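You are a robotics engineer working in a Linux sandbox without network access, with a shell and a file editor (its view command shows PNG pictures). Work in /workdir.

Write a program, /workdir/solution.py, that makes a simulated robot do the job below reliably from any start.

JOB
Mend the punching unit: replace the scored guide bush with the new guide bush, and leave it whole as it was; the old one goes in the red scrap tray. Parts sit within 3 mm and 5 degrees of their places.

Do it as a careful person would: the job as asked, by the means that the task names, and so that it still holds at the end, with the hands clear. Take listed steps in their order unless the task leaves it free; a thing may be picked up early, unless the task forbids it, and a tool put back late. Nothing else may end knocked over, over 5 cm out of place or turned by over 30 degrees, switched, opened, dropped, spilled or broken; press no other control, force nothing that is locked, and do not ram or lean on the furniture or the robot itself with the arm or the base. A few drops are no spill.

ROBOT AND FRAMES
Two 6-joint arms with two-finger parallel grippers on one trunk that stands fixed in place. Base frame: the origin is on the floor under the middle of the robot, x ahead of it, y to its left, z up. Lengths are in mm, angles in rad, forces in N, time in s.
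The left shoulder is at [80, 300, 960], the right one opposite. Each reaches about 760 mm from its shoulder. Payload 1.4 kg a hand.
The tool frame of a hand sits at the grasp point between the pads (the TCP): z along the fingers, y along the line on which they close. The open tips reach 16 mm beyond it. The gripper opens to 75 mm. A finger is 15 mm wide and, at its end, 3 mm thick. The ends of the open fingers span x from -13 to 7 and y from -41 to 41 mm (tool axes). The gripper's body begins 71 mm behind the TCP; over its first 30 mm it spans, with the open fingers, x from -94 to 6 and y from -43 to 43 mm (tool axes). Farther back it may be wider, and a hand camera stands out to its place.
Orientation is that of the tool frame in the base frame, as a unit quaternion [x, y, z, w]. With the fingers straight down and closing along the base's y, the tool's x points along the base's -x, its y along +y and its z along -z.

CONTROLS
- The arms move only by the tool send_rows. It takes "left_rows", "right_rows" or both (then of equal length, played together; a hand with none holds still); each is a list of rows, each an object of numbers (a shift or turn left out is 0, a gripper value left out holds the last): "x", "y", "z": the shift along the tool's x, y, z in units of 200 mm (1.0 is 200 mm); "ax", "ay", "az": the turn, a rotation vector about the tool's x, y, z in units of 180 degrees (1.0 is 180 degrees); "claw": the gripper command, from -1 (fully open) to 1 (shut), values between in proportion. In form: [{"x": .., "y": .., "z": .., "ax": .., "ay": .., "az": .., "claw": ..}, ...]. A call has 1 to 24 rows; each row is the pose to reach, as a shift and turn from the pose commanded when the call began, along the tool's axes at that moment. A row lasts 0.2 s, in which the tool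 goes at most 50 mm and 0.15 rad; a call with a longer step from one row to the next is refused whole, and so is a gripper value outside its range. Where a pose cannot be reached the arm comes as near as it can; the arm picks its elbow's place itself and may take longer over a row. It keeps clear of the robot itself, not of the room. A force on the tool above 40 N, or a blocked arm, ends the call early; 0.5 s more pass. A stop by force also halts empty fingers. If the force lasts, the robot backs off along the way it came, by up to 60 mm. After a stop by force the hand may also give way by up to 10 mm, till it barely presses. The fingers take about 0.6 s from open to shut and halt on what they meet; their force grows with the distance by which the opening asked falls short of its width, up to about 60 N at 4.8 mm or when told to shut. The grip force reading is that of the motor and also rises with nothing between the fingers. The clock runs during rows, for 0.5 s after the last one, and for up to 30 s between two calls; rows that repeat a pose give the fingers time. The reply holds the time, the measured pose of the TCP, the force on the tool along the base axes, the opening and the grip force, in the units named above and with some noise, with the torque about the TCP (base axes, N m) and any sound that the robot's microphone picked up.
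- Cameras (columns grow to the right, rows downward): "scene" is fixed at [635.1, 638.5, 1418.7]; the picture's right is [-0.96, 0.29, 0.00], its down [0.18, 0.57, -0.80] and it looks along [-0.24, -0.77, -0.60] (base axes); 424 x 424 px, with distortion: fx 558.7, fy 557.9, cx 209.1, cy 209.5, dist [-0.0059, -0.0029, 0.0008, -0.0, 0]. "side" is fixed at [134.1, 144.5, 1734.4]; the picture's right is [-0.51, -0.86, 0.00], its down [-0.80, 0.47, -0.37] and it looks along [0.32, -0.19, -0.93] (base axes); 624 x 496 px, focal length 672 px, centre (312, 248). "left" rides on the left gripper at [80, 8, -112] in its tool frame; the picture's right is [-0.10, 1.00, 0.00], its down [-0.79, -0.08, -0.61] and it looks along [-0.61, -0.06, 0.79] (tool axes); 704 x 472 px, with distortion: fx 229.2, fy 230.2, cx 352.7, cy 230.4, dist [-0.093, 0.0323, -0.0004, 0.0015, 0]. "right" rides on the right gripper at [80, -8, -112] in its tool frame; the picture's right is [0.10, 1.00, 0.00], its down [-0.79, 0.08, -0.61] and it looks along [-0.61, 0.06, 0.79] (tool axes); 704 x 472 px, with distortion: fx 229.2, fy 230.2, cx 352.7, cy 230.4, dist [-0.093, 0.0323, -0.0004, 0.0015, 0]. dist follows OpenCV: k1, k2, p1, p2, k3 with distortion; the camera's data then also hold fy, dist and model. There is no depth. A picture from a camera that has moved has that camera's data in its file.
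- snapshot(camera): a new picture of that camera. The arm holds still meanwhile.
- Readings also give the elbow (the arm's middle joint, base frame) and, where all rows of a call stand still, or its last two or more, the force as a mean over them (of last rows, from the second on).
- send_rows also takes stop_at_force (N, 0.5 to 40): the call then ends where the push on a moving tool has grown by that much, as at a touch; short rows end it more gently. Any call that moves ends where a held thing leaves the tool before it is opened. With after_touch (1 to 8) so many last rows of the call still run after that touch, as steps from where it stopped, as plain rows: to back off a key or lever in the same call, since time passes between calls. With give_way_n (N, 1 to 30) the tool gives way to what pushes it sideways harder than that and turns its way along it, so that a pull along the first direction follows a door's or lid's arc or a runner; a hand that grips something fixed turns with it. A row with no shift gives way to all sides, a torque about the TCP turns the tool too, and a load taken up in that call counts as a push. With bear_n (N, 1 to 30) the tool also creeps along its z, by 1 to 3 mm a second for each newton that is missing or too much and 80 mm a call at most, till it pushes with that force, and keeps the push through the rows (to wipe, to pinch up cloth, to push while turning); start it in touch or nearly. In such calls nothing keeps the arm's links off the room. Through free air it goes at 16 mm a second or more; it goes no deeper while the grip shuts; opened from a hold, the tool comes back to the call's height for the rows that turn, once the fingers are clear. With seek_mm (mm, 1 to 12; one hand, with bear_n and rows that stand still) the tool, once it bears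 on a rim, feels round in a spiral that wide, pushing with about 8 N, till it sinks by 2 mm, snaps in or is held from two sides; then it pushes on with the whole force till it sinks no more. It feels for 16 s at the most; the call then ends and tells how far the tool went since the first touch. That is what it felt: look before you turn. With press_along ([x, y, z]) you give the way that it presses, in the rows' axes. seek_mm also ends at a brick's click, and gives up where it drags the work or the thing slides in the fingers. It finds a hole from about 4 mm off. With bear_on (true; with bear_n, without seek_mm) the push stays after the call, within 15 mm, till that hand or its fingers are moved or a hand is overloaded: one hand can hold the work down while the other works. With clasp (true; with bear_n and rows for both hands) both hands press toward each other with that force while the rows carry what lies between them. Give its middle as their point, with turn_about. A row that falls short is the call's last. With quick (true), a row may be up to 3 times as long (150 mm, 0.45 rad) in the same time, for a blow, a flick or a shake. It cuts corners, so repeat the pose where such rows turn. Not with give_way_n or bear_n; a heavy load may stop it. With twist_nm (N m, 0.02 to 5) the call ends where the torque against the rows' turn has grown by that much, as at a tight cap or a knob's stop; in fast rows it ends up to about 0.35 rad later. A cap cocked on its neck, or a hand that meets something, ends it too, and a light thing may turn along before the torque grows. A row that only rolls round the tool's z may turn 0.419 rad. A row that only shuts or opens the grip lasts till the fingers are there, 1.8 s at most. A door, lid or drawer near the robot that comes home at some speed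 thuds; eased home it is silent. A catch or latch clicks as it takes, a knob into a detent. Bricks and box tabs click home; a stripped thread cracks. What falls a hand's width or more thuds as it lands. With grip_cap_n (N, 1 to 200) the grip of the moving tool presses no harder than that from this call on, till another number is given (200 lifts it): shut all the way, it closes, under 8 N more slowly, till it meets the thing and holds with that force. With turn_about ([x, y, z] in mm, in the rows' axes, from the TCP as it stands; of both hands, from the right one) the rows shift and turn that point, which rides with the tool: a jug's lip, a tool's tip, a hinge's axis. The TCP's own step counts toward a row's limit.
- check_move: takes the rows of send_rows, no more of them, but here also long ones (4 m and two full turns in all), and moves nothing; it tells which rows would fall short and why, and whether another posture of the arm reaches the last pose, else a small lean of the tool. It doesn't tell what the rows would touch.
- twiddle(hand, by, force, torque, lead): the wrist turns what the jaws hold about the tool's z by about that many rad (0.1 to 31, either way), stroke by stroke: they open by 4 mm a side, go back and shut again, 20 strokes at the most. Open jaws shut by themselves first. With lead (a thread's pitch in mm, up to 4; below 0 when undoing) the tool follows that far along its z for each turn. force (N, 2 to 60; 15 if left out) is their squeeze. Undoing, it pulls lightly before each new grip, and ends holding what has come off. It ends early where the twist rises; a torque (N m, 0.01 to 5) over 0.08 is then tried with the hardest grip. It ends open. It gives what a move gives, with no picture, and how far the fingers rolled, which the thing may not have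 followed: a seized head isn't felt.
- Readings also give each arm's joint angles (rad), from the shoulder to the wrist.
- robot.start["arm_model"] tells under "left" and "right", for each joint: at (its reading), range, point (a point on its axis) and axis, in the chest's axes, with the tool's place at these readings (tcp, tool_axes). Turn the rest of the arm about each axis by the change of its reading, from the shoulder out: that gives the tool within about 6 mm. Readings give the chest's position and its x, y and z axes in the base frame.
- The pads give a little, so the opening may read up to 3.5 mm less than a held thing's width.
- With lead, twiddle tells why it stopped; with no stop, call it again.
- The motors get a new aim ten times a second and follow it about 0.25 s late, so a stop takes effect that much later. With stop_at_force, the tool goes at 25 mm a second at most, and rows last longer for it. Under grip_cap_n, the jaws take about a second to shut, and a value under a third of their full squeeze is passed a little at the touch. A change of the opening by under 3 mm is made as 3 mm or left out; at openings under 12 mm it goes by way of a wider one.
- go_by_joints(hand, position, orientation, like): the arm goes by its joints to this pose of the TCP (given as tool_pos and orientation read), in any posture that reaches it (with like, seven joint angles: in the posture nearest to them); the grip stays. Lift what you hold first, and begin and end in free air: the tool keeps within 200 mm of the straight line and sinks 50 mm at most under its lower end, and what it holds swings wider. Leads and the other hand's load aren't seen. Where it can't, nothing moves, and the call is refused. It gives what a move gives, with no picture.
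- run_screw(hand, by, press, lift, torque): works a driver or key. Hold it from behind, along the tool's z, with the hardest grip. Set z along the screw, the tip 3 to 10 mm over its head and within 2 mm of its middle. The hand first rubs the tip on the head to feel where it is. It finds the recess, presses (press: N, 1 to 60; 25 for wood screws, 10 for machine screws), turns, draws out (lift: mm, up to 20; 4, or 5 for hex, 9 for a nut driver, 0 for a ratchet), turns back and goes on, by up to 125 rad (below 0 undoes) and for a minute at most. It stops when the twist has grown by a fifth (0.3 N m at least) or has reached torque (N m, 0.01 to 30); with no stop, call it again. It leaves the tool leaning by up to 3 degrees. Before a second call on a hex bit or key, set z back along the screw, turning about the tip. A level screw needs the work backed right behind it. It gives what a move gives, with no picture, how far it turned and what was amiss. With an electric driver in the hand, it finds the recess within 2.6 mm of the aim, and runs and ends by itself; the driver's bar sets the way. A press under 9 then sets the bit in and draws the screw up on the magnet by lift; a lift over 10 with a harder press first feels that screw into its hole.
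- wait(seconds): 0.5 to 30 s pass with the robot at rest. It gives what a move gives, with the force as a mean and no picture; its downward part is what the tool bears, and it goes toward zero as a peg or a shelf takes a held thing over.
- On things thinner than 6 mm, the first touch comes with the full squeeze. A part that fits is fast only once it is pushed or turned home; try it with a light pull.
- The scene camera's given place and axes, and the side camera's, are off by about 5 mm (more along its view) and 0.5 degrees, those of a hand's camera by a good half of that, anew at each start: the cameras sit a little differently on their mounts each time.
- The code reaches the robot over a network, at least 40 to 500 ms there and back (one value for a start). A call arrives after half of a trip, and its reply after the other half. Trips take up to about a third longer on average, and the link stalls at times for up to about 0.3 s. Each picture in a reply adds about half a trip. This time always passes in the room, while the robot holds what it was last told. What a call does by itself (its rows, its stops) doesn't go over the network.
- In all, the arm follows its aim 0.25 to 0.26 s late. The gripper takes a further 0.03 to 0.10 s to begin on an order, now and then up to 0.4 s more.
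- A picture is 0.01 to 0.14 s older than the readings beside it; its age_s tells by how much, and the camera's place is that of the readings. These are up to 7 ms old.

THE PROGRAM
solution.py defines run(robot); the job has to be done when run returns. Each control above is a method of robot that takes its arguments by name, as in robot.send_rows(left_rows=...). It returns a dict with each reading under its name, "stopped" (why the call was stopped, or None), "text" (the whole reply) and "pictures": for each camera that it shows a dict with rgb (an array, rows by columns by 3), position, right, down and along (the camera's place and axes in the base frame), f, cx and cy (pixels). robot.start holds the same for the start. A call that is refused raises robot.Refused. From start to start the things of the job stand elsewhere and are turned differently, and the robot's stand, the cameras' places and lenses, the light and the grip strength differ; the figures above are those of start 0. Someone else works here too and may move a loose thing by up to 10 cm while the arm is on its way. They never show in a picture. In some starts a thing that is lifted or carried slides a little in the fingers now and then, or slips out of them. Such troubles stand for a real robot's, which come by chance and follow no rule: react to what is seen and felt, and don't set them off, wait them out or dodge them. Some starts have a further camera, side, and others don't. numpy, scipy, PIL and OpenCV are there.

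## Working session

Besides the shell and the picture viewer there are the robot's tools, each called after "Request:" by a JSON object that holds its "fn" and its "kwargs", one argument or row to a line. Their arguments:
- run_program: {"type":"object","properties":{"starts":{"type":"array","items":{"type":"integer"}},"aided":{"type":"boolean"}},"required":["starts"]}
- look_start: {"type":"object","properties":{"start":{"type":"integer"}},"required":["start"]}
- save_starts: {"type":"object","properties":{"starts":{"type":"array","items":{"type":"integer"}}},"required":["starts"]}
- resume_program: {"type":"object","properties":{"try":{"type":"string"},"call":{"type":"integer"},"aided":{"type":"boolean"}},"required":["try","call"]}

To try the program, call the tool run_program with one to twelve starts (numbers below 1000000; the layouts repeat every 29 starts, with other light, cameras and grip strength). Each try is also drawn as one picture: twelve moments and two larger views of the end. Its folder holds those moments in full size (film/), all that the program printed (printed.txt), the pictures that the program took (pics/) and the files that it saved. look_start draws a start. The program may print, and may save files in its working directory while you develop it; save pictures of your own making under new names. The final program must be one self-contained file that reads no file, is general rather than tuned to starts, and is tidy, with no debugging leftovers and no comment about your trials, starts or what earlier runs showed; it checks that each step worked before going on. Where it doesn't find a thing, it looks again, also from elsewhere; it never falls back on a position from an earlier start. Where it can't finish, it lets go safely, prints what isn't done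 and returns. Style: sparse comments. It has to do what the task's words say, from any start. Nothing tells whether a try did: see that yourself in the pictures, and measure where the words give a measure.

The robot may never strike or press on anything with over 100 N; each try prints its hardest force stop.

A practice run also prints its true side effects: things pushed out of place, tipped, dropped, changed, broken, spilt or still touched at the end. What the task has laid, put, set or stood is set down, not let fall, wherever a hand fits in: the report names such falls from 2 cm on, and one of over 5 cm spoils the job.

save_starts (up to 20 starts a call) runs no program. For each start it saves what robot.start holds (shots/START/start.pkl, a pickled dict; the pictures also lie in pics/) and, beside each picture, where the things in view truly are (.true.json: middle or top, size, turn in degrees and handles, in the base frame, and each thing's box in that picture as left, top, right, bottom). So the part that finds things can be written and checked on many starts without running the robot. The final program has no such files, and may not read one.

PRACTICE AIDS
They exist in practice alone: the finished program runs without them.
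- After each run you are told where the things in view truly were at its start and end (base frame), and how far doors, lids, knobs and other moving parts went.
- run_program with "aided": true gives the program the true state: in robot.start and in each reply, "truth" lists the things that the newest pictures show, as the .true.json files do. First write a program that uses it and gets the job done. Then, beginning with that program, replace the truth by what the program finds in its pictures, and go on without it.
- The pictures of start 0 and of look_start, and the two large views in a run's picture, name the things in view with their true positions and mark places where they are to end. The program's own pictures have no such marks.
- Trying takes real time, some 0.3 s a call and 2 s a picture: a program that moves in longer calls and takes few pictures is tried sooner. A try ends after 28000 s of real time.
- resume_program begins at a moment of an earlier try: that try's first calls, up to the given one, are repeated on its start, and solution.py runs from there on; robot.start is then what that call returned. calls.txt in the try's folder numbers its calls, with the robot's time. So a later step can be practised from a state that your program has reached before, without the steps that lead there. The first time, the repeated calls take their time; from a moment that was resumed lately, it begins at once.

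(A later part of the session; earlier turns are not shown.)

```bash
cd /workdir; cat dev/p3_hand.py
```

```text
LOG = []  #D
# For each joint: the lag from friction, the least step it makes (rad), and its stiffness (N mm / rad).
PLAY = vec(3, 15, 11, 11, 5, 6) / 1000
COARSE = vec(0, 6, 0, 0, 6, 10) / 1000
STIFF = vec(80, 80, 80, 10, 10, 10) * 1000


def hand_points(gap):
    """Points on the outside of fingers, gripper and camera, in the tool frame."""
    rings = ((16, -4, 3), (6, -13, 5), (-4, -20, 6), (-14, -27, 8), (-25, -34, 13), (-37, -48, 18), (-48, -62, 22), (-60, -78, 22))
    points = [(x, s * (gap / 2 + u), z) for z, front, wide in rings for s in (-1, 1)
              for x, u in ((7, 0), (7, wide), (front, 0), (front, wide / 2), (front / 2, wide))]
    points += [(x, y, z) for x in (7, -25, -60, -94) for y in (-45, -20, 0, 20, 45) for z in (-71, -101)]
    points += [(x, y, z) for x, z in ((35, -100), (62, -95), (85, -88), (103, -103), (105, -125)) for y in (-28, -10, 10, 28)]
    return np.array(points, float)


def behind_hand(eye, P, gap):
    hidden = behind_box(eye, P, vec(-94, -60, -101), vec(10, 60, -58))
    for s in (-1, 1):
        for front, wide, back, tip in ((-8, 6, -14, 16), (-20, 9, -14, 4), (-36, 15, -30, -10), (-62, 22, -60, -24)):
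            y = sorted((s * (gap / 2 - 1), s * (gap / 2 + wide)))
            hidden |= behind_box(eye, P, vec(front, y[0], back), vec(8, y[1], tip))
    return hidden


def between(start, end, step):
    """Poses on the straight way to end."""
    (p0, R0), (p1, R1) = start, end
    twist = rotvec(R1 @ R0.T)
    n = int(max(norm(p1 - p0) / step, norm(twist) / 0.09)) + 1
    return [(p0 + (p1 - p0) * k / n, rot(twist * k / n) @ R0) for k in range(1, n + 1)]


class Hand:
    """One arm. Its readings are tied to the world by an error (shift, turn) and the unit's place (yaw, origin)."""

    def __init__(self, robot, side, things):
        self.robot, self.side, self.things = robot, side, things
        self.arm = Arm(robot.start["arm_model"][side], vec(*robot.start["chest position"]))
        self.shoulder = self.arm.points[0]
        self.take(robot.start)
        self.aim, self.goal, self.lead, self.trim = self.q, self.q, np.zeros(6), np.zeros(6)
        self.state, self.doubt, self.last_look, self.held = np.zeros(10), None, (self.p, self.R), None
        pic = Picture(robot.start["pictures"][side])
        self.cam_R, self.cam_t = self.R.T @ pic.R, self.R.T @ (pic.t - self.p)
        self.mount, self.mount_looks = Fit(I3, np.zeros(3), np.zeros(6), spread(3.5, 0.3), 0, 0), 0
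        self.calibrate(pic)

    def calibrate(self, pic):
        """Finds how the camera sits on its mount from the open fingers in its picture."""
        pic.R, pic.t = self.cam_R, self.cam_t
        edges, start, reaches = finger_outline(74.85), None, (2, 2)
        if not self.mount_looks:
            light = cv2.GaussianBlur(np.log(pic.img.mean(2) + 10), (0, 0), 1)
            _, _, n = normals(pic, edges, I3, np.zeros(3))
            shifts = np.mgrid[-10:11:2, -10:11, -9:10:3].reshape(3, -1).T
            uv = pic.project(edges[:, :3] + shifts[:, None])
            best = (sample(light, uv - 2 * n) - sample(light, uv + 2 * n)).mean(1).argmax()
            start, reaches = np.r_[shifts[best], 0.0, 0.0, 0.0], (4, 2, 2)
        fit = fit_pose(pic, lambda eye: edges, self.mount.R, self.mount.p, self.mount.cov, None, None, reaches, start)
        if fit.share > 0.7:
            self.mount, self.mount_looks = fit, self.mount_looks + 1
        LOG.append(('mount', self.side, fit.p, rotvec(fit.R), fit.share))  #D

    def take(self, reply):
        self.reply = reply  #D
        self.p = vec(*reply[self.side + "_tool_pos"])
        self.R = Rotation.from_quat(reply[self.side + "_orientation"]).as_matrix()
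        self.q = self.arm.inverse(self.p, self.R, vec(*reply[self.side + "_joint angles"])[self.arm.keep])[0]
        self.gap = reply[self.side + "_finger_gap"]

    def settle(self, place):
        """Starts afresh from a rough place of the unit; what stands beside it stays where it was."""
        W = turn(-place[0])
        for thing in self.things:
            if thing.p is not None and thing is not self.held and FRAME.aside(thing.p, I3) > 0:
                p = W @ (turn(self.state[6]) @ thing.p + self.state[7:] - place[1:])
                thing.R, thing.p = W @ turn(self.state[6]) @ thing.R, vec(*p[:2], thing.p[2])
        self.state = np.r_[np.zeros(6), place]
        self.doubt = np.diag(np.r_[[8.0] * 3, rad([3, 3, 3, 5]), 35, 35, 8] ** 2)

    def swing(self, p):
        return turn(bearing(p - self.shoulder))

    def to_world(self, p, R, state=None):
        e = self.state if state is None else state
        A, W = self.swing(p), turn(-e[6])
        return W @ (p + A @ e[:3] - e[7:]), W @ rot(A @ e[3:6]) @ R

    def to_read(self, p, R):
        e = self.state
        true = turn(e[6]) @ p + e[7:]
        A = self.swing(true - self.swing(true) @ e[:3])
        return true - A @ e[:3], rot(-A @ e[3:6]) @ turn(e[6]) @ R

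    def pose(self):
        return self.to_world(self.p, self.R)

    def outward(self, p):
        return (p - turn(-self.state[6]) @ (self.shoulder - self.state[7:])) * (1, 1, 0)

    def heading(self, p):
        return bearing(self.outward(p))

    def reaches(self, p, R):
        q, miss = self.arm.inverse(*self.to_read(p, R), self.q)
        return miss < 1 and q[1] > -0.55 and q[2] > 0.8 and min((q - self.arm.limits[:, 0]).min(), (self.arm.limits[:, 1] - q).min()) > 0.07

    def eased(self, p, R):
        """The orientation nearest to R, leaning along the arm, in which p can be reached."""
        across = turn(self.heading(p)) @ -Y
        for a in sorted(range(-21, 43, 3), key=abs):
            if self.reaches(p, rot(across * rad(a)) @ R):
                return rot(across * rad(a)) @ R
        raise Missed("a place is out of the arm's reach")

    def send(self, aims, gap=None):
        """Plays the joints' aims. False if the arm was stopped or fell short."""
        fine = []
        for a, b in zip([self.aim] + aims, aims):
            (p0, R0, _), (p1, R1, _) = self.arm.forward(a), self.arm.forward(b)
            n = int(max(norm(p1 - p0) / 36, norm(rotvec(R1 @ R0.T)) / 0.12)) + 1
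            fine += [a + (b - a) * k / n for k in range(1, n + 1)]
        for i in range(0, len(fine), 24):
            p0, R0, _ = self.arm.forward(self.aim)
            rows = []
            for self.aim in fine[i:i + 24]:
                p, R, _ = self.arm.forward(self.aim)
                rows.append(dict(zip(("x", "y", "z", "ax", "ay", "az"), np.r_[(p - p0) @ R0 / 200, rotvec(R0.T @ R) / np.pi].tolist())))
                if gap is not None:
                    rows[-1]["claw"] = float(1 - gap / 37.5)
            reply = self.robot.send_rows(**{self.side + "_rows": rows})
            self.take(reply)
            LOG.append(('send', self.side, reply, p, R, self.pose(), {}, len(rows), self.trim.copy()))  #D
            stopped = reply["stopped"] or "out of reach" in reply["text"]
            if stopped:
                self.aim = self.goal = self.q
            if self.held and self.gap < self.held.width - 5:
                part = self.held
                part.p, self.held = self.foot(), None
                LOG.append(('drop', part.name, part.p))  #D
                raise Astray(f"the {part.name} slipped out of the fingers")
            if stopped:
                return False
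        return True

    def jaws(self, gap):
        return self.send([self.aim] * 3, gap)

    def lever(self, q):
        """How the joints move the held part's foot, or else the TCP."""
        _, R, J = self.arm.forward(q)
        return J[:3] + np.cross(J[3:].T, R @ self.held.in_p if self.held else np.zeros(3)).T

    def follow(self, poses, gap=None, gain=0.5):
        """Goes through poses, leading each joint by its friction; gain is the share of the miss that later aims make up for."""
        aims = []
        for pose in poses:
            q = self.arm.inverse(*self.to_read(*pose), self.goal)[0]
            self.lead, self.goal = np.clip(self.lead + 3 * (q - self.goal), -PLAY, PLAY), q
            aims.append(q + self.lead + self.trim)
        if not self.send(aims, gap):
            return False
        if norm(self.planned()[0] - self.pose()[0]) > 30:
            self.goal = self.q
            self.send([self.q])
            raise Missed("the hand was held off by something")
        # Base, elbow and wrist pitch stand in for the other joints, which would jump over small misses.
        miss, J = self.goal - self.q, self.lever(self.q)
        small = np.clip(miss, -COARSE, COARSE)
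        miss[[0, 2, 3]] += np.linalg.lstsq(J[:, [0, 2, 3]], J @ small, rcond=0.03)[0]
        self.trim = np.clip(self.trim + gain * (miss - small), -0.035, 0.035)
        return True

    def planned(self):
        return self.to_world(*self.arm.forward(self.goal)[:2])

    def move(self, p, R, step=4.0, gain=0.5):
        return self.follow(between(self.planned(), (p, R), step), gain=gain)

    def descend(self, p, R):
        """Comes down in short steps until the hand is truly at p's height."""
        for height in (6, 4, 2, 0.5, -1, -2.5, -4):
            if self.pose()[0][2] > p[2] + 1 and self.planned()[0][2] > p[2] + height:
                self.move(p + height * Z, R)

    def bear(self, p, R, force, rows=4):
        """Aims beyond a pose by so much that the soft joints push with this force there."""
        self.goal = self.arm.inverse(*self.to_read(p, R), self.goal)[0]
        way = np.linalg.solve(self.arm.forward(self.goal)[2], np.r_[Z * np.sign(force[2]), 0, 0, 0])
        self.lead = np.clip(10 * way, -PLAY, PLAY) * (0, 1, 1, 0, 0, 0)
        aim = self.goal + self.lead + self.trim + self.lever(self.goal).T @ turn(self.state[6]) @ force / STIFF
        return self.send([self.aim + (aim - self.aim) * k / rows for k in range(1, rows + 1)])

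    def relax(self):
        self.bear(*self.pose(), np.zeros(3), 2)

    def foot(self):
        p, R = self.pose()
        return p + R @ self.held.in_p

    def upright_pitch(self):
        return np.arctan2(-self.held.in_R[0, 2], -self.held.in_R[2, 2])

    def carry_pose(self, base, heading):
        """The pose in which the held part stands upright at base."""
        R = lean(heading, self.upright_pitch())
        R = rot(np.cross(R @ self.held.in_R[:, 2], Z)) @ R
        return base - R @ self.held.in_p, R

    def floor(self, p, R, margin):
        """The lowest height of the TCP over p at which hand and load stay clear of everything."""
        P = hand_points(self.gap)
        if self.held:
            P = np.vstack([P, self.held.shape.hull @ self.held.in_R.T + self.held.in_p])
        P = P @ R.T + p * (1, 1, 0)
        heights = [-P[:, 2].min()]
        for thing in self.things:
            if thing is not self.held and thing.p is not None:
                heights += list(thing.top() - P[thing.aside(P) < margin, 2])
        return max(heights) + margin

    def path(self, *stops):
        """Poses through the stops, raised over everything in the way."""
        margin = 18 + min(10 * norm(rotvec(stops[-1][1] @ stops[0][1].T)) ** 2, 20)
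        poses = [stops[0]] + [pose for pair in zip(stops, stops[1:]) for pose in between(*pair, 20)]
        floors = np.array([self.floor(*pose, margin) for pose in poses])
        z = np.array([max(floors[max(k - 2, 0):k + 3].max(), p[2]) for k, (p, _) in enumerate(poses)])
        z = np.minimum(np.maximum.accumulate(z), np.maximum.accumulate(z[::-1])[::-1])
        return [(vec(*p[:2], h), R) for (p, R), h in zip(poses + poses[-1:], np.r_[z, max(floors[-1], poses[-1][0][2])])]

    def low_path(self, start, end):
        """The way on which the held part hangs least high over the bench: straight, or round the near side."""
        def exposure(poses):
            feet = np.array([p + R @ self.held.in_p for p, R in poses])
            return norm(np.diff(feet, axis=0)) @ (feet[1:, 2] + 20)

        best = self.path(start, end)
        (p0, R0), (p1, R1) = start, end
        for share, x in product((0.15, 0.5, 0.85), (-66, -90)):
            via = vec(x, p0[1] + share * (p1[1] - p0[1]), min(p0[2], p1[2])), rot(share * rotvec(R1 @ R0.T)) @ R0
            poses = self.path(start, via, end)
            if exposure(poses) < 0.9 * exposure(best) and all(self.reaches(*pose) for pose in poses[1:-2]):
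                best = poses
        return best

    def travel(self, p, R, gap=None):
        """Goes to p, or to the lowest clear place above it."""
        for _ in range(2):
            poses = (self.low_path if self.held else self.path)(self.pose(), (p, R))
            if poses[0][0][2] > self.pose()[0][2] + 6:
                self.rise(poses[0][0][2] - self.pose()[0][2])
            poses = [(a, self.eased(a, A)) for a, A in poses[1:]]
            if self.follow([pose for pair in zip([self.pose()] + poses, poses) for pose in between(*pair, 12 if self.held else 30)], gap):
                return
            self.rise(40)
        raise Missed("the arm was stopped on its way")

    def rise(self, height):
        p, R = self.pose()
        with suppress(Missed):
            R = self.eased(p + height * Z, R)
        self.move(p + height * Z, R, 8)

    def stand_by(self, swing, pitch):
        """Goes up and back to a post before the shoulder, turned outward by swing."""
        swing *= np.sign(self.shoulder[1])
        post = self.shoulder * (1, 1, 0) + turn(swing) @ vec(230, 0, 1050), lean(swing, pitch)
        up = vec(*self.p[:2], max(self.p[2], 1020)), self.R
        poses = between((self.p, self.R), up, 30) + between(up, post, 30)
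        self.follow([self.to_world(*pose) for pose in poses], None if self.held else 75)

    def hider(self, pic, but=None):
        def hidden(P):
            out = behind_hand(pic.eye, (P - pic.tcp) @ pic.axes, self.gap)
            for thing in self.things:
                if thing is not but and thing.p is not None:
                    out |= thing.hides(pic.t, P)
            return out
        return hidden

    def place(self, pic, state):
        pic.tcp, pic.axes = self.to_world(*pic.read, state)
        pic.R, pic.t = pic.axes @ pic.tilt, pic.tcp + pic.axes @ pic.eye
        if self.held:
            self.held.R, self.held.p = pic.axes @ self.held.in_R, pic.tcp + pic.axes @ self.held.in_p
        return pic.tcp, pic.axes

    def snapshot(self):
        raw = self.robot.snapshot(camera=self.side)
        pic = Picture(raw["pictures"][self.side])
        pic.raw = raw  #D
        R = pic.R @ self.cam_R.T
        pic.read = pic.t - R @ self.cam_t, R
        if self.gap > 74 and self.mount_looks < 5:
            self.calibrate(pic)
        pic.tilt, pic.eye = self.mount.R.T @ self.cam_R, self.mount.R.T @ (self.cam_t - self.mount.p)
        self.place(pic, self.state)
        return pic

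    def look(self):
        """A picture, placed in the world by the frame's edges in it."""
        pic = self.snapshot()
        (p0, R0), self.last_look = self.last_look, pic.read
        moved = norm(pic.read[0] - p0) + 250 * norm(rotvec(pic.read[1] @ R0.T)) ** 2
        self.doubt += np.diag(np.r_[[1.2 + 0.02 * moved] * 3, rad([0.15 + 0.004 * moved] * 3), 0.001, 0.1, 0.1, 0] ** 2)
        steps = np.diag([1e-2] * 3 + [1e-4] * 4 + [1e-2] * 3)
        near = [self.place(pic, self.state + h) for h in steps]
        tcp, axes = self.place(pic, self.state)
        H = -np.column_stack([np.r_[a - tcp, rotvec(A @ axes.T)] / h.sum() for (a, A), h in zip(near, steps)])
        cov, hidden = H @ self.doubt @ H.T, self.hider(pic, self.things[0])
        fit = fit_pose(pic, frame_outline, I3, np.zeros(3), cov, tcp, hidden, (7, 4, 2, 2))
        if fit.share < 0.88:
            for R, p in seek_frame(pic, hidden):
                start = np.r_[p - tcp + R @ tcp, rotvec(R)]
                other = fit_pose(pic, frame_outline, I3, np.zeros(3), cov, tcp, hidden, (8, 5, 3, 2, 2), start)
                fit = other if other.count > fit.count else fit
        pic.placed = fit.share > 0.62 and fit.count > 30
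        if pic.placed:
            gain = self.doubt @ H.T @ np.linalg.inv(cov)
            true_p, true_R = tcp - fit.R.T @ fit.x[:3], fit.R.T @ axes
            for _ in range(3):
                a, A = self.place(pic, self.state)
                self.state = self.state - gain @ np.r_[true_p - a, rotvec(true_R @ A.T)]
            self.doubt = self.doubt - gain @ (cov - fit.cov) @ gain.T
        self.place(pic, self.state)
        self.note(pic, next(f for f in (sys._getframe(i).f_code.co_name for i in range(1, 7)) if f not in ('look', 'watch', 'view', '<genexpr>')), fit)  #D
        return pic

    def note(self, pic, tag, fit=None):  #D
        pic.log = dict(R=pic.R, t=pic.t, tcp=pic.tcp, axes=pic.axes, share=fit.share if fit else 0, count=fit.count if fit else 0, state=self.state.copy(), p=pic.read[0], Rr=pic.read[1], gap=self.gap, eye=pic.eye, tilt=pic.tilt, side=self.side, things={t.name: (t.R, t.p) for t in self.things}, steps={t.name: t.shape.steps for t in self.things[3:]}, held=self.held and self.held.name, notes=[])  #D
        LOG.append(('look', tag, pic.raw, self.reply, pic.log))  #D
```

```bash
cd /workdir; sed -n 1,340p dev/p4_job.py
```

```text
SEAT, SPIGOT, BORE, MOUTH = vec(0, 0, 44), vec(0, 0, 92), vec(0, 0, 46), vec(0, 0, 99)
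# Places to put a part aside: on the frame, or on the bench before it.
SITES = [vec(0, y, TOP) for y in (105, 118, 80, 55)] + [vec(-80, y, 0) for y in (60, 0, 120)]
OUTLOOKS = [vec(x, y, 0) for x, y in ((0, 0), (30, -150), (0, 150), (110, 50), (-80, -60), (0, -230), (0, 300))]
AREAS = [vec(x, y, 0) for x, y in ((-40, 50), (-20, -150), (-20, 230), (90, 50))]
# Where the pads meet the waist of a part that lies.
PAD = vec(-1, 0, 7)
WRIST = np.array([45 * R[0] + vec(x, 0, z) for x, z in ((-40, -166), (0, -240)) for R in yaws(45)])
COMPASS = np.column_stack([R[0] for R in yaws(15)])


def grip_pose(shape, base, heading, pitch):
    R = lean(heading, pitch)
    x = 1 + 4 * np.sin(pitch)
    return base + Z * (shape.level + (7 - x) * np.sin(pitch)) - R @ vec(x, 0, 16), R


def in_unit(part):
    return part.upright() and norm(part.p[:2]) < 3


def is_home(part):
    return norm(part.p - part.home) < 0.1


class Finder:
    """Keeps track of where everything is."""

    def __init__(self, robot):
        self.frame, self.block, self.tray = Thing("frame", FRAME), Thing("tool block", BLOCK), Thing("scrap tray", TRAY)
        self.old, self.new = Thing("scored bush", OLD_BUSH, SEAT, DARK), Thing("new bush", NEW_BUSH, SEAT, YELLOW)
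        self.spring, self.punch = Thing("spring", SPRING, SPIGOT, RED), Thing("punch", PUNCH, BORE, DARK)
        self.things = [self.frame, self.block, self.tray, self.old, self.new, self.spring, self.punch]
        self.frame.p, self.old.p, self.spring.p, self.punch.p = np.zeros(3), SEAT, SPIGOT, BORE
        self.hands = [Hand(robot, side, self.things) for side in ("left", "right")]
        # After a failure, chance varies the grip.
        self.hand, self.failures, self.chance = None, 0, np.random.default_rng(0)
        robot.job = self  #D

    def others(self, part):
        return [thing for thing in self.things if thing is not part and thing.p is not None]

    def ground(self, P, part, margin=0):
        """The height of whatever lies under each point, the part itself left out."""
        return np.max([(thing.aside(P) < margin) * (TRAY_FLOOR if thing is self.tray else thing.top())
                       for thing in self.others(part)], 0)

    def find_unit(self):
        for pitch, swing in ((25, 0), (40, 0), (25, 25), (25, -25), (10, 0)):
            sightings = []
            for hand in [self.hand] if self.hand else self.hands:
                hand.stand_by(rad(swing), rad(pitch))
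            for hand in [self.hand] if self.hand else self.hands:
                pic = hand.snapshot()
                hand.place(pic, np.zeros(10))
                hand.note(pic, 'lookout')  #D
                fit = seek_unit(pic, lambda P: behind_hand(pic.eye, (P - pic.tcp) @ pic.axes, hand.gap))
                if fit:
                    middle = pic.on_level(pic.project(fit.p + fit.R @ (60 * Z)), BENCH + 60)[0]
                    sightings.append((fit.count * fit.share, bearing(fit.R[:, 0]), *middle[:2], BENCH))
            if sightings:
                place = vec(*max(sightings)[1:])
                self.hand = self.hand or min(self.hands, key=lambda hand: norm(hand.shoulder - place[1:]))
                self.hand.settle(place)
                return
        raise Trouble("the punching unit was not found")

    def view(self, target, short=140, height=290, swing=0):
        hand = self.hand
        heading = hand.heading(target) + rad(swing)
        short = min(short, norm(hand.outward(target)) - 200)
        hand.travel(target * (1, 1, 0) + turn(heading) @ vec(-short, 0, height), lean(heading, rad(15)))
        return hand.look()

    def look(self):
        """A look; if the frame should be in sight and isn't, it is sought from higher up and then all over the bench."""
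        hand = self.hand
        pic = hand.look()
        if not pic.placed and self.frame.aside(pic.tcp) < 25:
            pose = hand.planned()
            if not self.view(np.zeros(3)).placed:
                self.find_unit()
                self.view(np.zeros(3))
            hand.travel(*pose)
            pic = hand.look()
        return pic

    def spot(self, thing, pic, reach=15, centre=None):
        fit = seek(pic, thing.shape, thing.p if centre is None else centre, reach, self.hand.hider(pic, thing), thing.R)
        if fit:
            thing.R, thing.p = fit.R, fit.p
        return fit is not None

    def find(self, *things):
        """Looks from one place after another until all these things are seen standing on the bench."""
        targets, missing = [thing.p for thing in things if thing.p is not None], list(things)
        for target in targets + OUTLOOKS:
            with suppress(Missed):
                pic = self.view(target)
                if pic.placed:
                    missing = [thing for thing in missing if not self.spot(thing, pic, 320, vec(0, 120 if thing is self.tray else -40, 0))]
            if not missing:
                return
        raise Trouble("not found: " + ", ".join(thing.name for thing in missing))

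    def sees(self, part, pic):
        hand = self.hand
        if in_unit(part):
            return pic.placed
        seen = self.spot(part, pic, 15 if part.p[2] < 1 or not pic.placed else 6)
        if seen and not pic.placed and not part.upright():
            # With the frame out of sight, the part's size tells how high the hand is.
            fit = fit_pose(pic, part.shape.outline, part.R, part.p, spread(5, (0.01, 0.01, 3)), None, hand.hider(pic, part))
            hand.state[2] -= fit.p[2] - part.p[2]
            pic.log['notes'].append(('height', round(fit.share, 2), fit.p - part.p))  #D
            part.R, part.p = fit.R, vec(*fit.p[:2], part.p[2])
            hand.place(pic, hand.state)
        return seen

    def head_lift(self, pic):
        """How far the punch's head stands above its collar."""
        punch = self.punch
        return slid(pic, HEAD, punch.R, punch.p + 90 * punch.R[:, 2], (-2, 22))

    def check(self, part):
        """Makes sure that the part has stayed as it was left."""
        pic = self.hand.look()
        if in_unit(part):
            there = abs(self.head_lift(pic) if part is self.punch else slid(pic, part.shape, I3, part.p, (-8, 20), self.hand.hider(pic, part))) < 2.5
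        else:
            there = self.spot(part, pic, 6)
        if not there:
            raise Astray(f"the {part.name} has not stayed in its place")

    def views(self, target, part):
        for swing, short in ((0, 40), (-55, 40), (55, 40), (25, 110), (-25, 110), (-85, 70), (85, 70)):
            with suppress(Missed):
                pic = self.view(target, short, 190, swing)
                if pic.placed:
                    yield pic, self.hand.hider(pic, part)

    def recover(self, part):
        """Finds a part that fell or was moved, however it lies, looking at each area from three sides."""
        shape, last = BARE_PUNCH if part is self.punch else part.whole, part.waist()
        holes, most, place = part.home + np.arange(0, 56, 2)[:, None] * Z, 1.18, None
        if part is self.punch:
            holes = np.vstack([holes, grid(self.block.p + 6 * Z, 104, 3)])
        for target in [last] + AREAS:
            views = list(islice(self.views(target, part), 3)) if most < 1.4 else []
            if views:
                merit, R, p = seek_fallen(views, shape, part.hue, target, lambda P: self.ground(P, part, -2), holes)
                if merit > most:
                    most, place = merit, (R, p, views)
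        if place is None:
            raise Trouble(f"the {part.name} was not found again")
        self.adopt(part, *place)

    def adopt(self, part, R, p, views):
        if part is self.spring:
            # Its ends look alike; what topples points away from where it stood.
            away = unit((p + 17 * R[:, 2] - part.waist()) * (1, 1, 0))
            if R[:, 2] @ (part.R[:, 2] + away / 2 + 2 * abs(R[2, 2]) * Z) < 0:
                R, p = R @ rot(X * np.pi), p + SPRING.high * R[:, 2]
        if R[2, 2] > 0.99:
            R, p = I3, part.home if norm(p - part.home) < 3 else p
        if part is self.punch and R[2, 2] > 0.97 and p[2] < 12:
            self.block.p = (p + 27 * R[:, 2]) * (1, 1, 0)
            self.block.R = next(sweep(views[0][0], BLOCK.outline, self.block.p[None], yaws(4), 1.5, views[0][1]), (0, self.block.R))[1]
            part.shape, R, p = COLLAR, I3, self.block.p + BLOCK.high * Z
        elif part is self.punch:
            collar = min(slid(pic, COLLAR, R, p, (0, 81), hidden) for pic, hidden in views)
            if collar == np.inf:
                raise Trouble("the collar has come off the punch")
            part.shape = punch_shape(collar)
        part.R, part.p = R, p
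        LOG.append(('found', part.name, p, R[:, 2], part.shape.waist))  #D


class Grip:
    """A way to take a part: across its axis at a distance from its foot, or else by its two ends."""

    def __init__(self, part, heading, pitch, at=None, width=None):
        self.part, self.heading, self.pitch = part, heading, pitch
        self.at, self.width = at or part.shape.waist, width or 2 * part.shape.radius
        self.by_ends = width == part.shape.high
        self.opening = self.width + (22 if part.upright() else 16)

    def pose(self):
        part = self.part
        if part.upright():
            return grip_pose(part.shape, part.p, self.heading, self.pitch)
        way = np.cross(part.R[:, 2], Z) if self.by_ends else part.R[:, 2]
        R = lean(bearing(way * (way @ turn(self.heading)[:, 0])), self.pitch)
        return part.p + self.at * part.R[:, 2] - R @ PAD, R


class Handler(Finder):
    """Grips, carries and sets down the parts."""

    def overhang(self, P):
        """How far the points stand out beyond the arm and the things on the bench, where there may be a wall."""
        free = [((thing.p + thing.shape.hull @ thing.R.T) @ COMPASS).max(0) + (65 if thing.home is None else 15) for thing in self.others(None)]
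        free.append(100 - self.hand.outward(np.zeros(3)) @ COMPASS)
        return max(0, ((P @ COMPASS).max(0) - np.max(free, 0)).max())

    def strain(self, part, p, R, lift, opening):
        """The cost of a pose for the open hand: little room round it, or no reach there or higher up."""
        if not (self.hand.reaches(p, R) and self.hand.reaches(p + lift * Z, R)):
            return 1000
        P = hand_points(opening) @ R.T + p
        low = P[:, 2].min()
        room = min([15, low + 10] + [thing.gap_to(P).min() for thing in self.others(part) if thing.top() > low + 1])
        caution = 0.03 * self.overhang(np.vstack([P, WRIST @ R.T + p])) ** 2 + self.chance.uniform(0, 12)
        return 0.3 * (15 - room) ** 2 + 20 * max(0, 1 - room) + self.failures * caution

    def best_way(self, part, shape, base, lift, pitch):
        """(cost, heading) for holding the part upright at base."""
        ways = []
        for swing in range(-60, 61, 15):
            heading = self.hand.heading(base) + rad(swing)
            p, R = grip_pose(shape, base, heading, pitch)
            edges = shape.rims[::6, :3] + base
            edges = edges[edges[:, 2] > p[2] - 45]
            hidden = np.any([thing.hides(p + R @ self.hand.cam_t + 10 * Z, edges) for thing in self.others(part)], 0).mean()
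            ways.append((self.strain(part, p, R, lift, 2 * shape.radius + 22) + 0.15 * abs(swing) + 25 * hidden, heading))
        return min(ways)

    def free_sites(self, part, radius):
        return [site for site in SITES if self.ground(site, part, radius + 4) < site[2] + 1]

    def free_site(self, part):
        return (self.free_sites(part, part.shape.radius) + SITES)[0]

    def close_in(self, grip):
        """Brings the open fingers down round the part, by sight."""
        hand, part, miss = self.hand, grip.part, Z
        for _ in range(5):
            if miss[2] > 0 or norm(miss[:2] / (2.2, 2.8)) > 1:
                p, R = grip.pose()
                hand.move(p + 14 * Z, R)
                if not self.sees(part, hand.look()):
                    raise Astray(f"the {part.name} is not where it was")
                hand.move(grip.pose()[0] + 9 * Z, R)
            hand.descend(*grip.pose())
            pic = hand.look()
            self.sees(part, pic)
            miss = (grip.pose()[0] - pic.tcp) @ turn(grip.heading)
            if norm(miss / ((2.4, 3, 2.2) if part.upright() else (3, 4, 4))) < 1:
                return
        if norm(miss / ((3.5, 4, 3) if part.upright() else (6, 6, 7))) > 1:
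            raise Missed(f"the fingers did not get round the {part.name}")

    def grasp(self, grip):
        hand, part, planned = self.hand, grip.part, grip.part.p
        hand.travel(*grip.pose(), grip.opening)
        if not self.sees(part, self.look()):
            raise Astray(f"the {part.name} is not where it was")
        if norm(part.p - planned) > 12:
            raise Missed(f"the {part.name} has moved")
        self.close_in(grip)
        hand.jaws(0)
        if abs(hand.gap + 1 - grip.width) > 2.5:
            hand.jaws(grip.opening)
            raise Astray(f"the {part.name} could not be gripped")
        # The jaws centre the part and square it up.
        pic = hand.look()
        middle, axis = (part.p + grip.at * part.R[:, 2] - pic.tcp) @ pic.axes * (1, 0, 1), part.R[:, 2] @ pic.axes
        part.in_R = rot(-X * np.pi / 2 * np.sign(axis[1]) if grip.by_ends else Y * np.arctan2(axis[0], axis[2]))
        part.in_p = middle - (part.whole.waist - part.shape.waist + grip.at) * part.in_R[:, 2]
        part.shape, part.width, hand.held = part.whole, hand.gap, part
        hand.place(pic, hand.state)

    def pick(self, part, goal, lift, liked):
        """Grips a standing part with a lean that also suits the goal."""
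        if self.hand.held:
            return
        plans = []
        for pitch in rad(np.arange(10, 46, 4)):
            cost, heading = self.best_way(part, part.shape, part.p, lift, pitch)
            cost += self.best_way(part, part.whole, goal, lift if goal[2] > 10 or part is self.punch else 5, pitch)[0]
            plans.append((cost + 0.4 * abs(np.degrees(pitch) - liked), heading, pitch))
        LOG.append(('plan', part.name, min(plans)))  #D
        self.grasp(Grip(part, *min(plans)[1:]))

    def way_to(self, base, lift):
        part = self.hand.held
        return self.best_way(part, part.shape, base, lift, self.hand.upright_pitch())[1]

    def watch(self):
        """A look that also finds how the held part sits in the fingers."""
        hand, part = self.hand, self.hand.held
        pic = self.look() if hand.foot()[2] > self.ground(hand.foot(), part) + 15 else hand.look()
        hidden = hand.hider(pic, part)
        fit = fit_pose(pic, part.shape.outline, part.R, part.p, spread((2, 2, 0.1), (0.5, 0.5, 0.01)), None, hidden)
        pic.log['notes'].append(('held', round(fit.share, 2), fit.count, (fit.p - part.p).round(1), np.degrees(fit.x[3:]).round(1)))  #D
        fit.R = part.R
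        if fit.share < 0.66 or norm(fit.p - part.p) > 2.4:
            other = seek_slid(pic, part, hidden)
            pic.log['notes'].append(('slid', round(other.share, 2), other.count, (other.p - part.p).round(1), np.degrees(rotvec(other.R @ part.R.T)).round(1)))  #D
            fit = other if other.share > fit.share - 0.02 else fit
        if fit.share > 0.6:
            part.in_R, part.in_p = pic.axes.T @ fit.R, pic.axes.T @ (fit.p - pic.tcp)
            hand.place(pic, hand.state)
        return pic

    def carry(self, base, heading, gain=0.5):
        hand = self.hand
        R = hand.eased(*hand.carry_pose(base, heading))
        hand.move(base - R @ hand.held.in_p, R, gain=gain)

    def lift(self):
        """Draws the held part straight up until it is clear of what it stood in."""
        hand = self.hand
        base, heading = hand.foot(), bearing(np.cross(hand.planned()[1][:, 1], Z))
        height = max(self.ground(base, hand.held, 8) + 17, base[2] + 5)
        for z in np.linspace(base[2], height, int((height - base[2]) / 30) + 2)[1:]:
            self.carry(vec(*base[:2], z), heading)
        self.watch()

    def bring(self, base, heading, holder=None):
        """Carries the part to 12 mm above base, which is given from the holder's place if there is one."""
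        hand = self.hand
        for _ in range(3):
            hand.travel(*hand.carry_pose(base + (holder.p if holder else 0), heading))
            pic = self.watch()
            if holder and not self.spot(holder, pic):
                self.find(holder)
                continue
            goal = base + (holder.p if holder else 0)
            self.carry(goal + 16 * Z, heading)
            self.carry(goal + 12 * Z, heading)
            return goal
        raise Trouble(f"the {holder.name} was lost from sight")

    def set_down(self, p, R):
        """Lowers the hand to about this pose, until the part bears on what is under it, and lets go."""
        hand = self.hand
        hand.move(p + 4 * Z, R)
```

```bash
cd /workdir; sed -n 341,700p dev/p4_job.py; cat dev/tape.py dev/xt.py dev/xd.py
```

```text
        for _ in range(8):
            z = hand.pose()[0][2]
            hand.bear(vec(*p[:2], z), R, -2.2 * Z, 3)
            if hand.pose()[0][2] > z - 0.8 and z < p[2] + 3:
                break
        self.release()

    def stand(self, base, heading):
        part = self.hand.held
        self.set_down(*self.hand.carry_pose(base, heading))
        part.R, part.p = I3, vec(*part.p[:2], base[2])

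    def release(self):
        hand, part = self.hand, self.hand.held
        hand.look()
        hand.relax()
        hand.held = None
        hand.jaws(min(part.width + 23, 75))

    def put_aside(self, site):
        heading = self.way_to(site, 40)
        self.stand(self.bring(site, heading), heading)

    def fallen_grips(self, part):
        """Yields the grips on a part that lies or leans, each with a cost and the way (1, -1 or 0) that its axis runs."""
        shape, axis = part.shape, part.R[:, 2]
        for way, pitch in product((1, -1), rad(np.arange(-45, 64, 6))):
            heading, cost = bearing(way * axis), 40 * (pitch - 0.25) ** 2
            yield Grip(part, heading, pitch), cost, way
            if part.home is SEAT and lean(heading, pitch)[:, 2] @ axis > 0:
                yield Grip(part, heading, pitch, 10, 24), cost + 20, way
            if part is not self.punch and abs(axis[2]) < 0.25:
                yield Grip(part, heading + np.pi / 2, pitch, shape.high / 2, shape.high), cost + 30, 0

    def pick_fallen(self, part, ends):
        """Grips a fallen part so that the hand can put it at one of the ends (site, tilt, cost); gives that site and the tool's axes."""
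        hand, plans = self.hand, []
        for grip, first, way in self.fallen_grips(part):
            first += self.strain(part, *grip.pose(), 30, grip.opening)
            swung = (grip.heading - hand.heading(part.p) + np.pi) % (2 * np.pi) - np.pi
            for (site, tilt, cost), swing in product(ends, rad(np.arange(-105, 106, 15))):
                end = grip.pitch + way * (np.arccos(part.R[2, 2]) - tilt)
                # A hanging punch can only be seen, and so be threaded, with the camera under the hand.
                suits = way > 0 if site is BORE else way or tilt == part.whole.lying
                if suits and first < 1000 and -1.1 < end < 1.6 and abs(swing - swung) < 2.6:
                    # What is laid down again is best left across the arm.
                    cost += 40 * abs(np.sin(swing + way * np.pi / 2)) if tilt > 1 else 8 * abs(swing)
                    plans.append((first + cost + 12 * end ** 2 + 5 * abs(swing - swung), grip, site, tilt, lean(hand.heading(site) + swing, end)))
        best = 900, None
        for cost, grip, site, tilt, R in sorted(plans, key=lambda plan: plan[0]):
            if cost < best[0]:
                at = part.whole.waist - part.shape.waist + grip.at
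                p = site + Z * ((at * Z - part.whole.hull) @ rot(Y * tilt)[2]).max() - R @ PAD
                cost += self.strain(part, p, R, 105 if site is BORE else 30, grip.opening)
                best = (cost, (grip, site, R)) if cost < best[0] else best
        if best[1] is None:
            raise Trouble(f"the {part.name} lies where it can't be gripped")
        grip, site, R = best[1]
        LOG.append(('turn', part.name, round(best[0]), grip.at, grip.width, round(np.degrees(grip.heading - hand.heading(part.p))), round(np.degrees(grip.pitch)), site, round(np.degrees(bearing(np.cross(R[:, 1], Z)) - hand.heading(site))), round(np.degrees(np.arctan2(-R[2, 0], -R[2, 2])))))  #D
        self.grasp(grip)
        return site, R

    def lay(self, site, R):
        """Sets the held part down over the site with the tool turned to R, and sees how it has come to rest."""
        hand, part = self.hand, self.hand.held

        def pose():
            hull = (part.shape.hull @ part.in_R.T + part.in_p) @ R.T
            return site - vec(*hull.mean(0)[:2], hull[:, 2].min()), R

        hand.travel(*pose())
        self.watch()
        hand.move(pose()[0] + 12 * Z, R)
        hand.look()
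        self.set_down(*pose())
        hand.rise(part.shape.high)
        self.recover(part)


class Job(Handler):
    def __init__(self, robot):
        super().__init__(robot)
        self.steps = {"take out the punch and its collar": (self.punch, self.park_punch, self.is_aside),
                      "take off the spring": (self.spring, self.park_spring, self.is_aside),
                      "put the scored bush in the scrap tray": (self.old, self.scrap_old, self.is_scrapped),
                      "fit the new bush": (self.new, self.fit_new, is_home),
                      "put back the spring": (self.spring, self.refit_spring, is_home),
                      "put back the punch and its collar": (self.punch, self.refit_punch, is_home)}

    def is_aside(self, part):
        return norm(part.waist()[:2]) > 60 and (part.upright() if part is self.spring else self.frame.aside(part.waist()) > 0)

    def is_scrapped(self, part):
        return self.tray.aside(part.waist()) < -8 and part.waist()[2] < 55

    def rub(self, mouth, heading, depth, firming):
        """Slides the part lightly to and fro on the rim, along the jaws' line where the grip is stiff, until it is in by depth."""
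        hand, axes = self.hand, turn(heading)
        self.carry(mouth + 6 * Z, heading)
        self.watch()
        for height in (4, 2, 0):
            self.carry(mouth + height * Z, heading, 0.5 if height else 0)
        hand.bear(*hand.carry_pose(mouth, heading), -1.8 * Z, 2)
        strokes, outward = {1: 1.5, -1: 1.5}, 0.0
        for k in range(44):
            out, _, z = (hand.foot() - mouth) @ axes
            LOG.append(('rub', k, (hand.foot() - mouth) @ axes))  #D
            if z < -depth or abs(out) > 7:
                break
            way, sunk = (-1) ** k, max(0, -z - depth + 2.2)
            lane = 0 if sunk else -(1.2 + k / 12) * np.sin(0.4 * k)
            outward = 0.7 * outward if sunk else np.clip(outward + 0.1 * (lane - out), -1.2, 1.2)
            force = axes @ vec(outward + 0.12 * lane, way * strokes[way], -1.8 - 0.8 * sunk - min(firming * k, 4))
            hand.bear(*hand.carry_pose(mouth + z * Z, heading), force)
            swing = way * (hand.foot() - mouth) @ axes[:, 1]
            strokes[way] = np.clip(strokes[way] + np.clip(0.16 * (4 - swing), -1, 0.5), 0.5, 3.5)
        return z < 1.8 - depth

    def wring(self, height, angle, pace, force, most):
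        """Twists the part to and fro in the seat under a growing pull or push until its foot is at this height."""
        hand, way = self.hand, np.sign(force)
        heading, force, heights = bearing(np.cross(hand.planned()[1][:, 1], Z)), abs(force), []
        for k in range(80):
            z = hand.foot()[2]
            LOG.append(('wring', k, hand.foot(), force))  #D
            heights.append(way * z)
            if way * (z - height) > 0 or k > 30 and heights[-1] < heights[-16] + 1:
                break
            hand.bear(*hand.carry_pose(z * Z, heading + rad(angle) * (-1) ** k), way * force * Z, 6)
            force = np.clip(force + np.clip(0.6 * (pace - way * (hand.foot()[2] - z)), -4, 1.5), 3, most)
            if k % 4 == 3:
                hand.look()
        return way * (z - height) > 0

    def insert(self, part, mouth, depth, firming):
        hand = self.hand
        self.pick(part, part.home, 50, 18)
        heading = self.way_to(part.home, 50)
        entered = in_unit(part) and part.p[2] < mouth[2] - depth
        # A steep grip gets one try; then the part is put aside, where it can be gripped better.
        for out in (0, -2, 2, -1) if hand.upright_pitch() < rad(31) else (0,):
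            if not entered:
                hand.relax()
                self.lift()
                self.bring(mouth, heading)
                entered = self.rub(mouth + turn(heading) @ X * out, heading, depth, firming)
        if not entered:
            hand.relax()
            self.lift()
            self.put_aside(self.free_site(part))
            raise Missed(f"the {part.name} would not go in")
        home = self.wring(part.home[2] + 1.5, 8, 3, -4, 24)
        hand.bear(*hand.carry_pose(part.home, heading), -14 * Z)
        self.release()
        part.R, part.p = I3, part.home
        if not home:
            raise Astray(f"the {part.name} would not go home")

    def thread(self, mouth, heading, holder=None):
        """Dips the hanging punch at one spot after another until its tip enters the hole."""
        hand, punch = self.hand, self.punch
        for k in range(4 if holder else 14):
            spot = mouth + turn(2.4 * k) @ X * 0.6 * np.sqrt(k)
            self.carry(spot + 8 * Z, heading, 0.25)
            self.carry(spot + 6 * Z, heading)
            pic = self.watch() if holder else hand.look()
            if holder and self.spot(holder, pic, 4):
                spot, mouth = spot + holder.p - mouth * (1, 1, 0), holder.p + mouth * Z
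            for height in (4, 2, 0, -2, -7):
                self.carry(spot + height * Z, heading, 0.5 if height > 0 else 0)
            if self.tip_depth(mouth) > 1.8:
                self.carry(vec(*punch.p[:2], mouth[2] - 15), heading, 0)
                if self.tip_depth(mouth) > 6:
                    return True
            self.carry(spot + 12 * Z, heading, 0.25)
        return False

    def tip_depth(self, mouth):
        lift = self.head_lift(self.hand.look())
        return mouth[2] - self.punch.p[2] - lift

    def lower_collar(self, base, heading):
        hand = self.hand
        for z in np.linspace(hand.foot()[2], base[2] + 8, 4)[1:]:
            self.carry(vec(*base[:2], z), heading, 0.3)
        hand.look()
        self.stand(base, heading)

    def park_punch(self):
        punch, block = self.punch, self.block
        self.pick(punch, block.p - 50 * Z, 105, 20)
        self.lift()
        for _ in range(5):
            heading = self.way_to(block.p - 50 * Z, 105)
            if self.thread(self.bring(BLOCK.high * Z, heading, block), heading, block):
                self.lower_collar(block.p - 50 * Z, heading)
                punch.shape, punch.p = COLLAR, block.p + BLOCK.high * Z
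                return
        raise Trouble("the punch would not go into the tool block")

    def park_spring(self):
        site = self.free_site(self.spring)
        self.pick(self.spring, site, 35, 20)
        self.lift()
        self.put_aside(site)

    def scrap_old(self):
        hand, old, tray = self.hand, self.old, self.tray
        inward = tray.R.T @ turn(hand.heading(tray.p)) @ -X
        spot = tray.R @ np.clip(60 * inward, (-30, -18, 0), (30, 18, 0)) + TRAY_FLOOR * Z
        self.pick(old, tray.p + spot, 60, 14)
        if in_unit(old) and not self.wring(TOP + 2, 19, 1.5, 5, 14):
            self.release()
            raise Astray("the scored bush would not come out")
        hand.relax()
        self.lift()
        heading = self.way_to(tray.p + spot, 5)
        self.stand(self.bring(spot, heading, tray), heading)

    def fit_new(self):
        self.insert(self.new, TOP * Z, 7, 0)

    def refit_spring(self):
        self.insert(self.spring, MOUTH, 4, 0.2)

    def refit_punch(self):
        self.pick(self.punch, BORE, 105, 20)
        self.lift()
        self.lower_punch(self.way_to(BORE, 105))

    def lower_punch(self, heading):
        hand, top = self.hand, self.spring.top()
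        for _ in range(4):
            self.bring(top * Z, heading)
            self.watch()
            hand.descend(*hand.carry_pose((top + 2) * Z, heading))
            self.carry(MOUTH + 14 * Z, heading)
            if self.thread(MOUTH, heading):
                self.lower_collar(BORE, heading)
                self.punch.p = BORE
                return
            self.lift()
        raise Trouble("the punch would not go into the bush")

    def raise_fallen(self, part):
        """Stands up a part that lies, or else lays it down where that can be done. The scored bush may lie in the tray."""
        shape = part.whole
        ends = [(site, shape.lying, 200) for site in self.free_sites(part, shape.high * 0.8) if site[2] == 0]
        if part is self.old:
            self.find(self.tray)
            ends = [(self.tray.p + TRAY_FLOOR * Z, tilt, cost) for tilt, cost in ((0, 0), (shape.lying, 0), (2, 60))]
        elif part is self.punch:
            ends.append((BORE, 0, 0))
        else:
            ends += [(site, rad(tilt), 2 * tilt) for site in self.free_sites(part, shape.radius) for tilt in (0, 8)]
        site, R = self.pick_fallen(part, ends)
        if site is BORE:
            self.lower_punch(bearing(np.cross(R[:, 1], Z)))
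            self.check(part)
        else:
            self.lay(site, R)

    def see_to(self, part, step, done):
        """Repeats a step, and finds and picks up the part if it went astray, until it is seen where it belongs."""
        for _ in range(10):
            try:
                if part.upright():
                    step()
                    self.check(part)
                elif self.hand.held:
                    self.lay(self.free_site(part), self.hand.planned()[1])
                else:
                    self.raise_fallen(part)
            except (Missed, Astray) as failure:
                LOG.append(('astray', str(failure)))  #D
                self.failures += 1
                if isinstance(failure, Astray):
                    self.recover(part)
            if done(part) and not self.hand.held:
                self.failures = 0
                return
        raise Trouble(f"the {part.name} could not be put in its place")

    def let_go(self):
        """Sets down what is still held and takes the hand clear."""
        hand = self.hand
        with suppress(Trouble):
            if hand and hand.held:
                hand.relax()
                self.lift()
                part = hand.held
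                self.put_aside(self.block.p + self.block.R @ vec(WIDE_HOLE, 0, -50) if part is self.punch else self.free_site(part))
        with suppress(Trouble):
            if hand:
                hand.held = None
                hand.jaws(min(hand.gap + 20, 75))
                hand.rise(60)

    def work(self):
        self.find_unit()
        self.find(self.new, self.block, self.tray)
        for name, (part, step, done) in list(self.steps.items()):
            try:
                self.see_to(part, step, done)
                del self.steps[name]
            except Trouble as trouble:
                # The unit can still be mended if the scored bush is lost once it is out.
                if part is not self.old or in_unit(part):
                    raise
                print("Trouble:", trouble)
                self.let_go()
        self.view(np.zeros(3))


def run(robot):
    robot = Tape(robot)  #D
    job = Job(robot)
    try:
        job.work()
    except (Trouble, robot.Refused) as trouble:
        print("Trouble:", trouble)
        job.let_go()
    finally:  #D
        pickle.dump(LOG, open('log.pkl', 'wb')); robot.save()  #D
    if job.steps:
        print("Not done:", "; ".join(job.steps))


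SHAPES={k:v for k,v in globals().items() if isinstance(v,(Round,Box))}
def freeze(job):
    if job is None or job.hand is None: return None
    name={id(v):k for k,v in SHAPES.items()}
    def th(t): d=dict(t.__dict__); d['shape']=name.get(id(t.shape)) or t.shape.waist-5; del d['whole'],d['home']; return d
    def ha(h):
        d={k:v for k,v in h.__dict__.items() if k not in('robot','things','arm')}
        d['held']=h.held and job.things.index(h.held); d['mount']=dict(h.mount.__dict__); return d
    return pickle.dumps(([th(t) for t in job.things],[ha(h) for h in job.hands],job.hands.index(job.hand)))
def restore(robot,run,n):
    start,calls,states=pickle.load(open(f'/workdir/runs/{run}/tape.pkl','rb'))
    robot.start=start; job=Job(robot); robot.job=job
    things,hands,k=pickle.loads(states[n])
    for t,d in zip(job.things,things): t.__dict__.update(d); t.shape=SHAPES[d['shape']] if isinstance(d['shape'],str) else punch_shape(d['shape'])
    for h,d in zip(job.hands,hands):
        h.mount.__dict__.update(d.pop('mount')); h.__dict__.update(d); h.held=None if d['held'] is None else job.things[d['held']]
    job.hand=job.hands[k]
    return job
DROPS,SEED={},0
class Tape:
    def __init__(self,robot):
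        self.robot,self.calls,self.states,self.job=robot,[],[],None
        self.start,self.Refused=robot.start,robot.Refused
    def __getattr__(self,name):
        def call(**kw):
            self.states.append(freeze(self.job))
            if name=='send_rows': self.spoil(kw,sys._getframe(1))
            r=getattr(self.robot,name)(**kw)
            self.calls.append(name); return r
        return call
    def spoil(self,kw,f):
        part=self.job and self.job.hand and self.job.hand.held
        if not part or DROPS.get(part.name,0)<=0: return
        if not hasattr(Tape,'rng'): Tape.rng=np.random.default_rng(int(self.start['pictures']['scene']['rgb'].astype(int).sum())+SEED)
        names=[]; g=f
        while g: names.append(g.f_code.co_name); g=g.f_back
        rows=next(iter(kw.values()))
        if 'travel' not in names or 'lay' in names or Tape.rng.random()>(.15 if 'rise' in names else len(rows)/13): return
        k=int(Tape.rng.integers(0,min(16,len(rows)))); DROPS[part.name]-=1
        rows[k]['claw']=float(1-(part.width+9)/37.5); del rows[k+3:]
        self.job.hand.aim=self.job.hand.goal=f.f_locals['fine'][f.f_locals['i']+len(rows)-1]
        rows+=[dict(rows[-1],claw=c) for c in (rows[k]['claw'],1.,1.,1.,1.)]
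    def save(self):
        self.states.append(freeze(self.job)); pickle.dump((self.start,self.calls,self.states),open('tape.pkl','wb'))


def run(robot):
    robot = Tape(robot); job = Job(robot)
    rng = np.random.default_rng(int(robot.start['pictures']['scene']['rgb'].astype(int).sum()))
    try:
        job.find_unit(); job.find(job.new, job.block, job.tray)
        new, hand = job.new, job.hand; first = new.p.copy()
        for trial in range(5):
            for _ in range(300):
                site = first + turn(rng.uniform(0, 6.3)) @ X * rng.uniform(30, 85)
                a = rng.uniform(0, 6.3); end = site + 45 * turn(a) @ X
                if all(t.aside(s) > 22 for t in job.others(new) for s in (site, end)) and min(site[0], end[0]) > -95 and max(site[0], end[0]) < 75 and min(site[1], end[1]) > -275: break
            job.failures = 0; job.pick(new, site, 40, 18); job.lift(); job.failures = 1
            h = job.way_to(site, 30); p, R = hand.carry_pose(site + 3 * Z, h)
            Q = rot(turn(a) @ Y * rad(22)); p, R = site + Q @ (p - site) + 6 * Z, Q @ R
            R = hand.eased(p, R); hand.travel(p, R); hand.look(); hand.move(p, R); hand.look(); hand.held = None; hand.jaws(75); hand.jaws(75); hand.rise(60)
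            LOG.append(('drop', 'new bush', end))
            try:
                job.recover(new)
                if not new.upright(): job.see_to(new, None, lambda part: part.upright())
                LOG.append(('astray', 'TRIAL OK'))
            except Trouble as t:
                LOG.append(('astray', 'TRIAL FAILED ' + str(t))); break
    except Trouble as t:
        print('Trouble', t)
    finally:
        pickle.dump(LOG, open('log.pkl', 'wb')); robot.save()
DROPS.update({'spring':2,'scored bush':2,'new bush':2})
```

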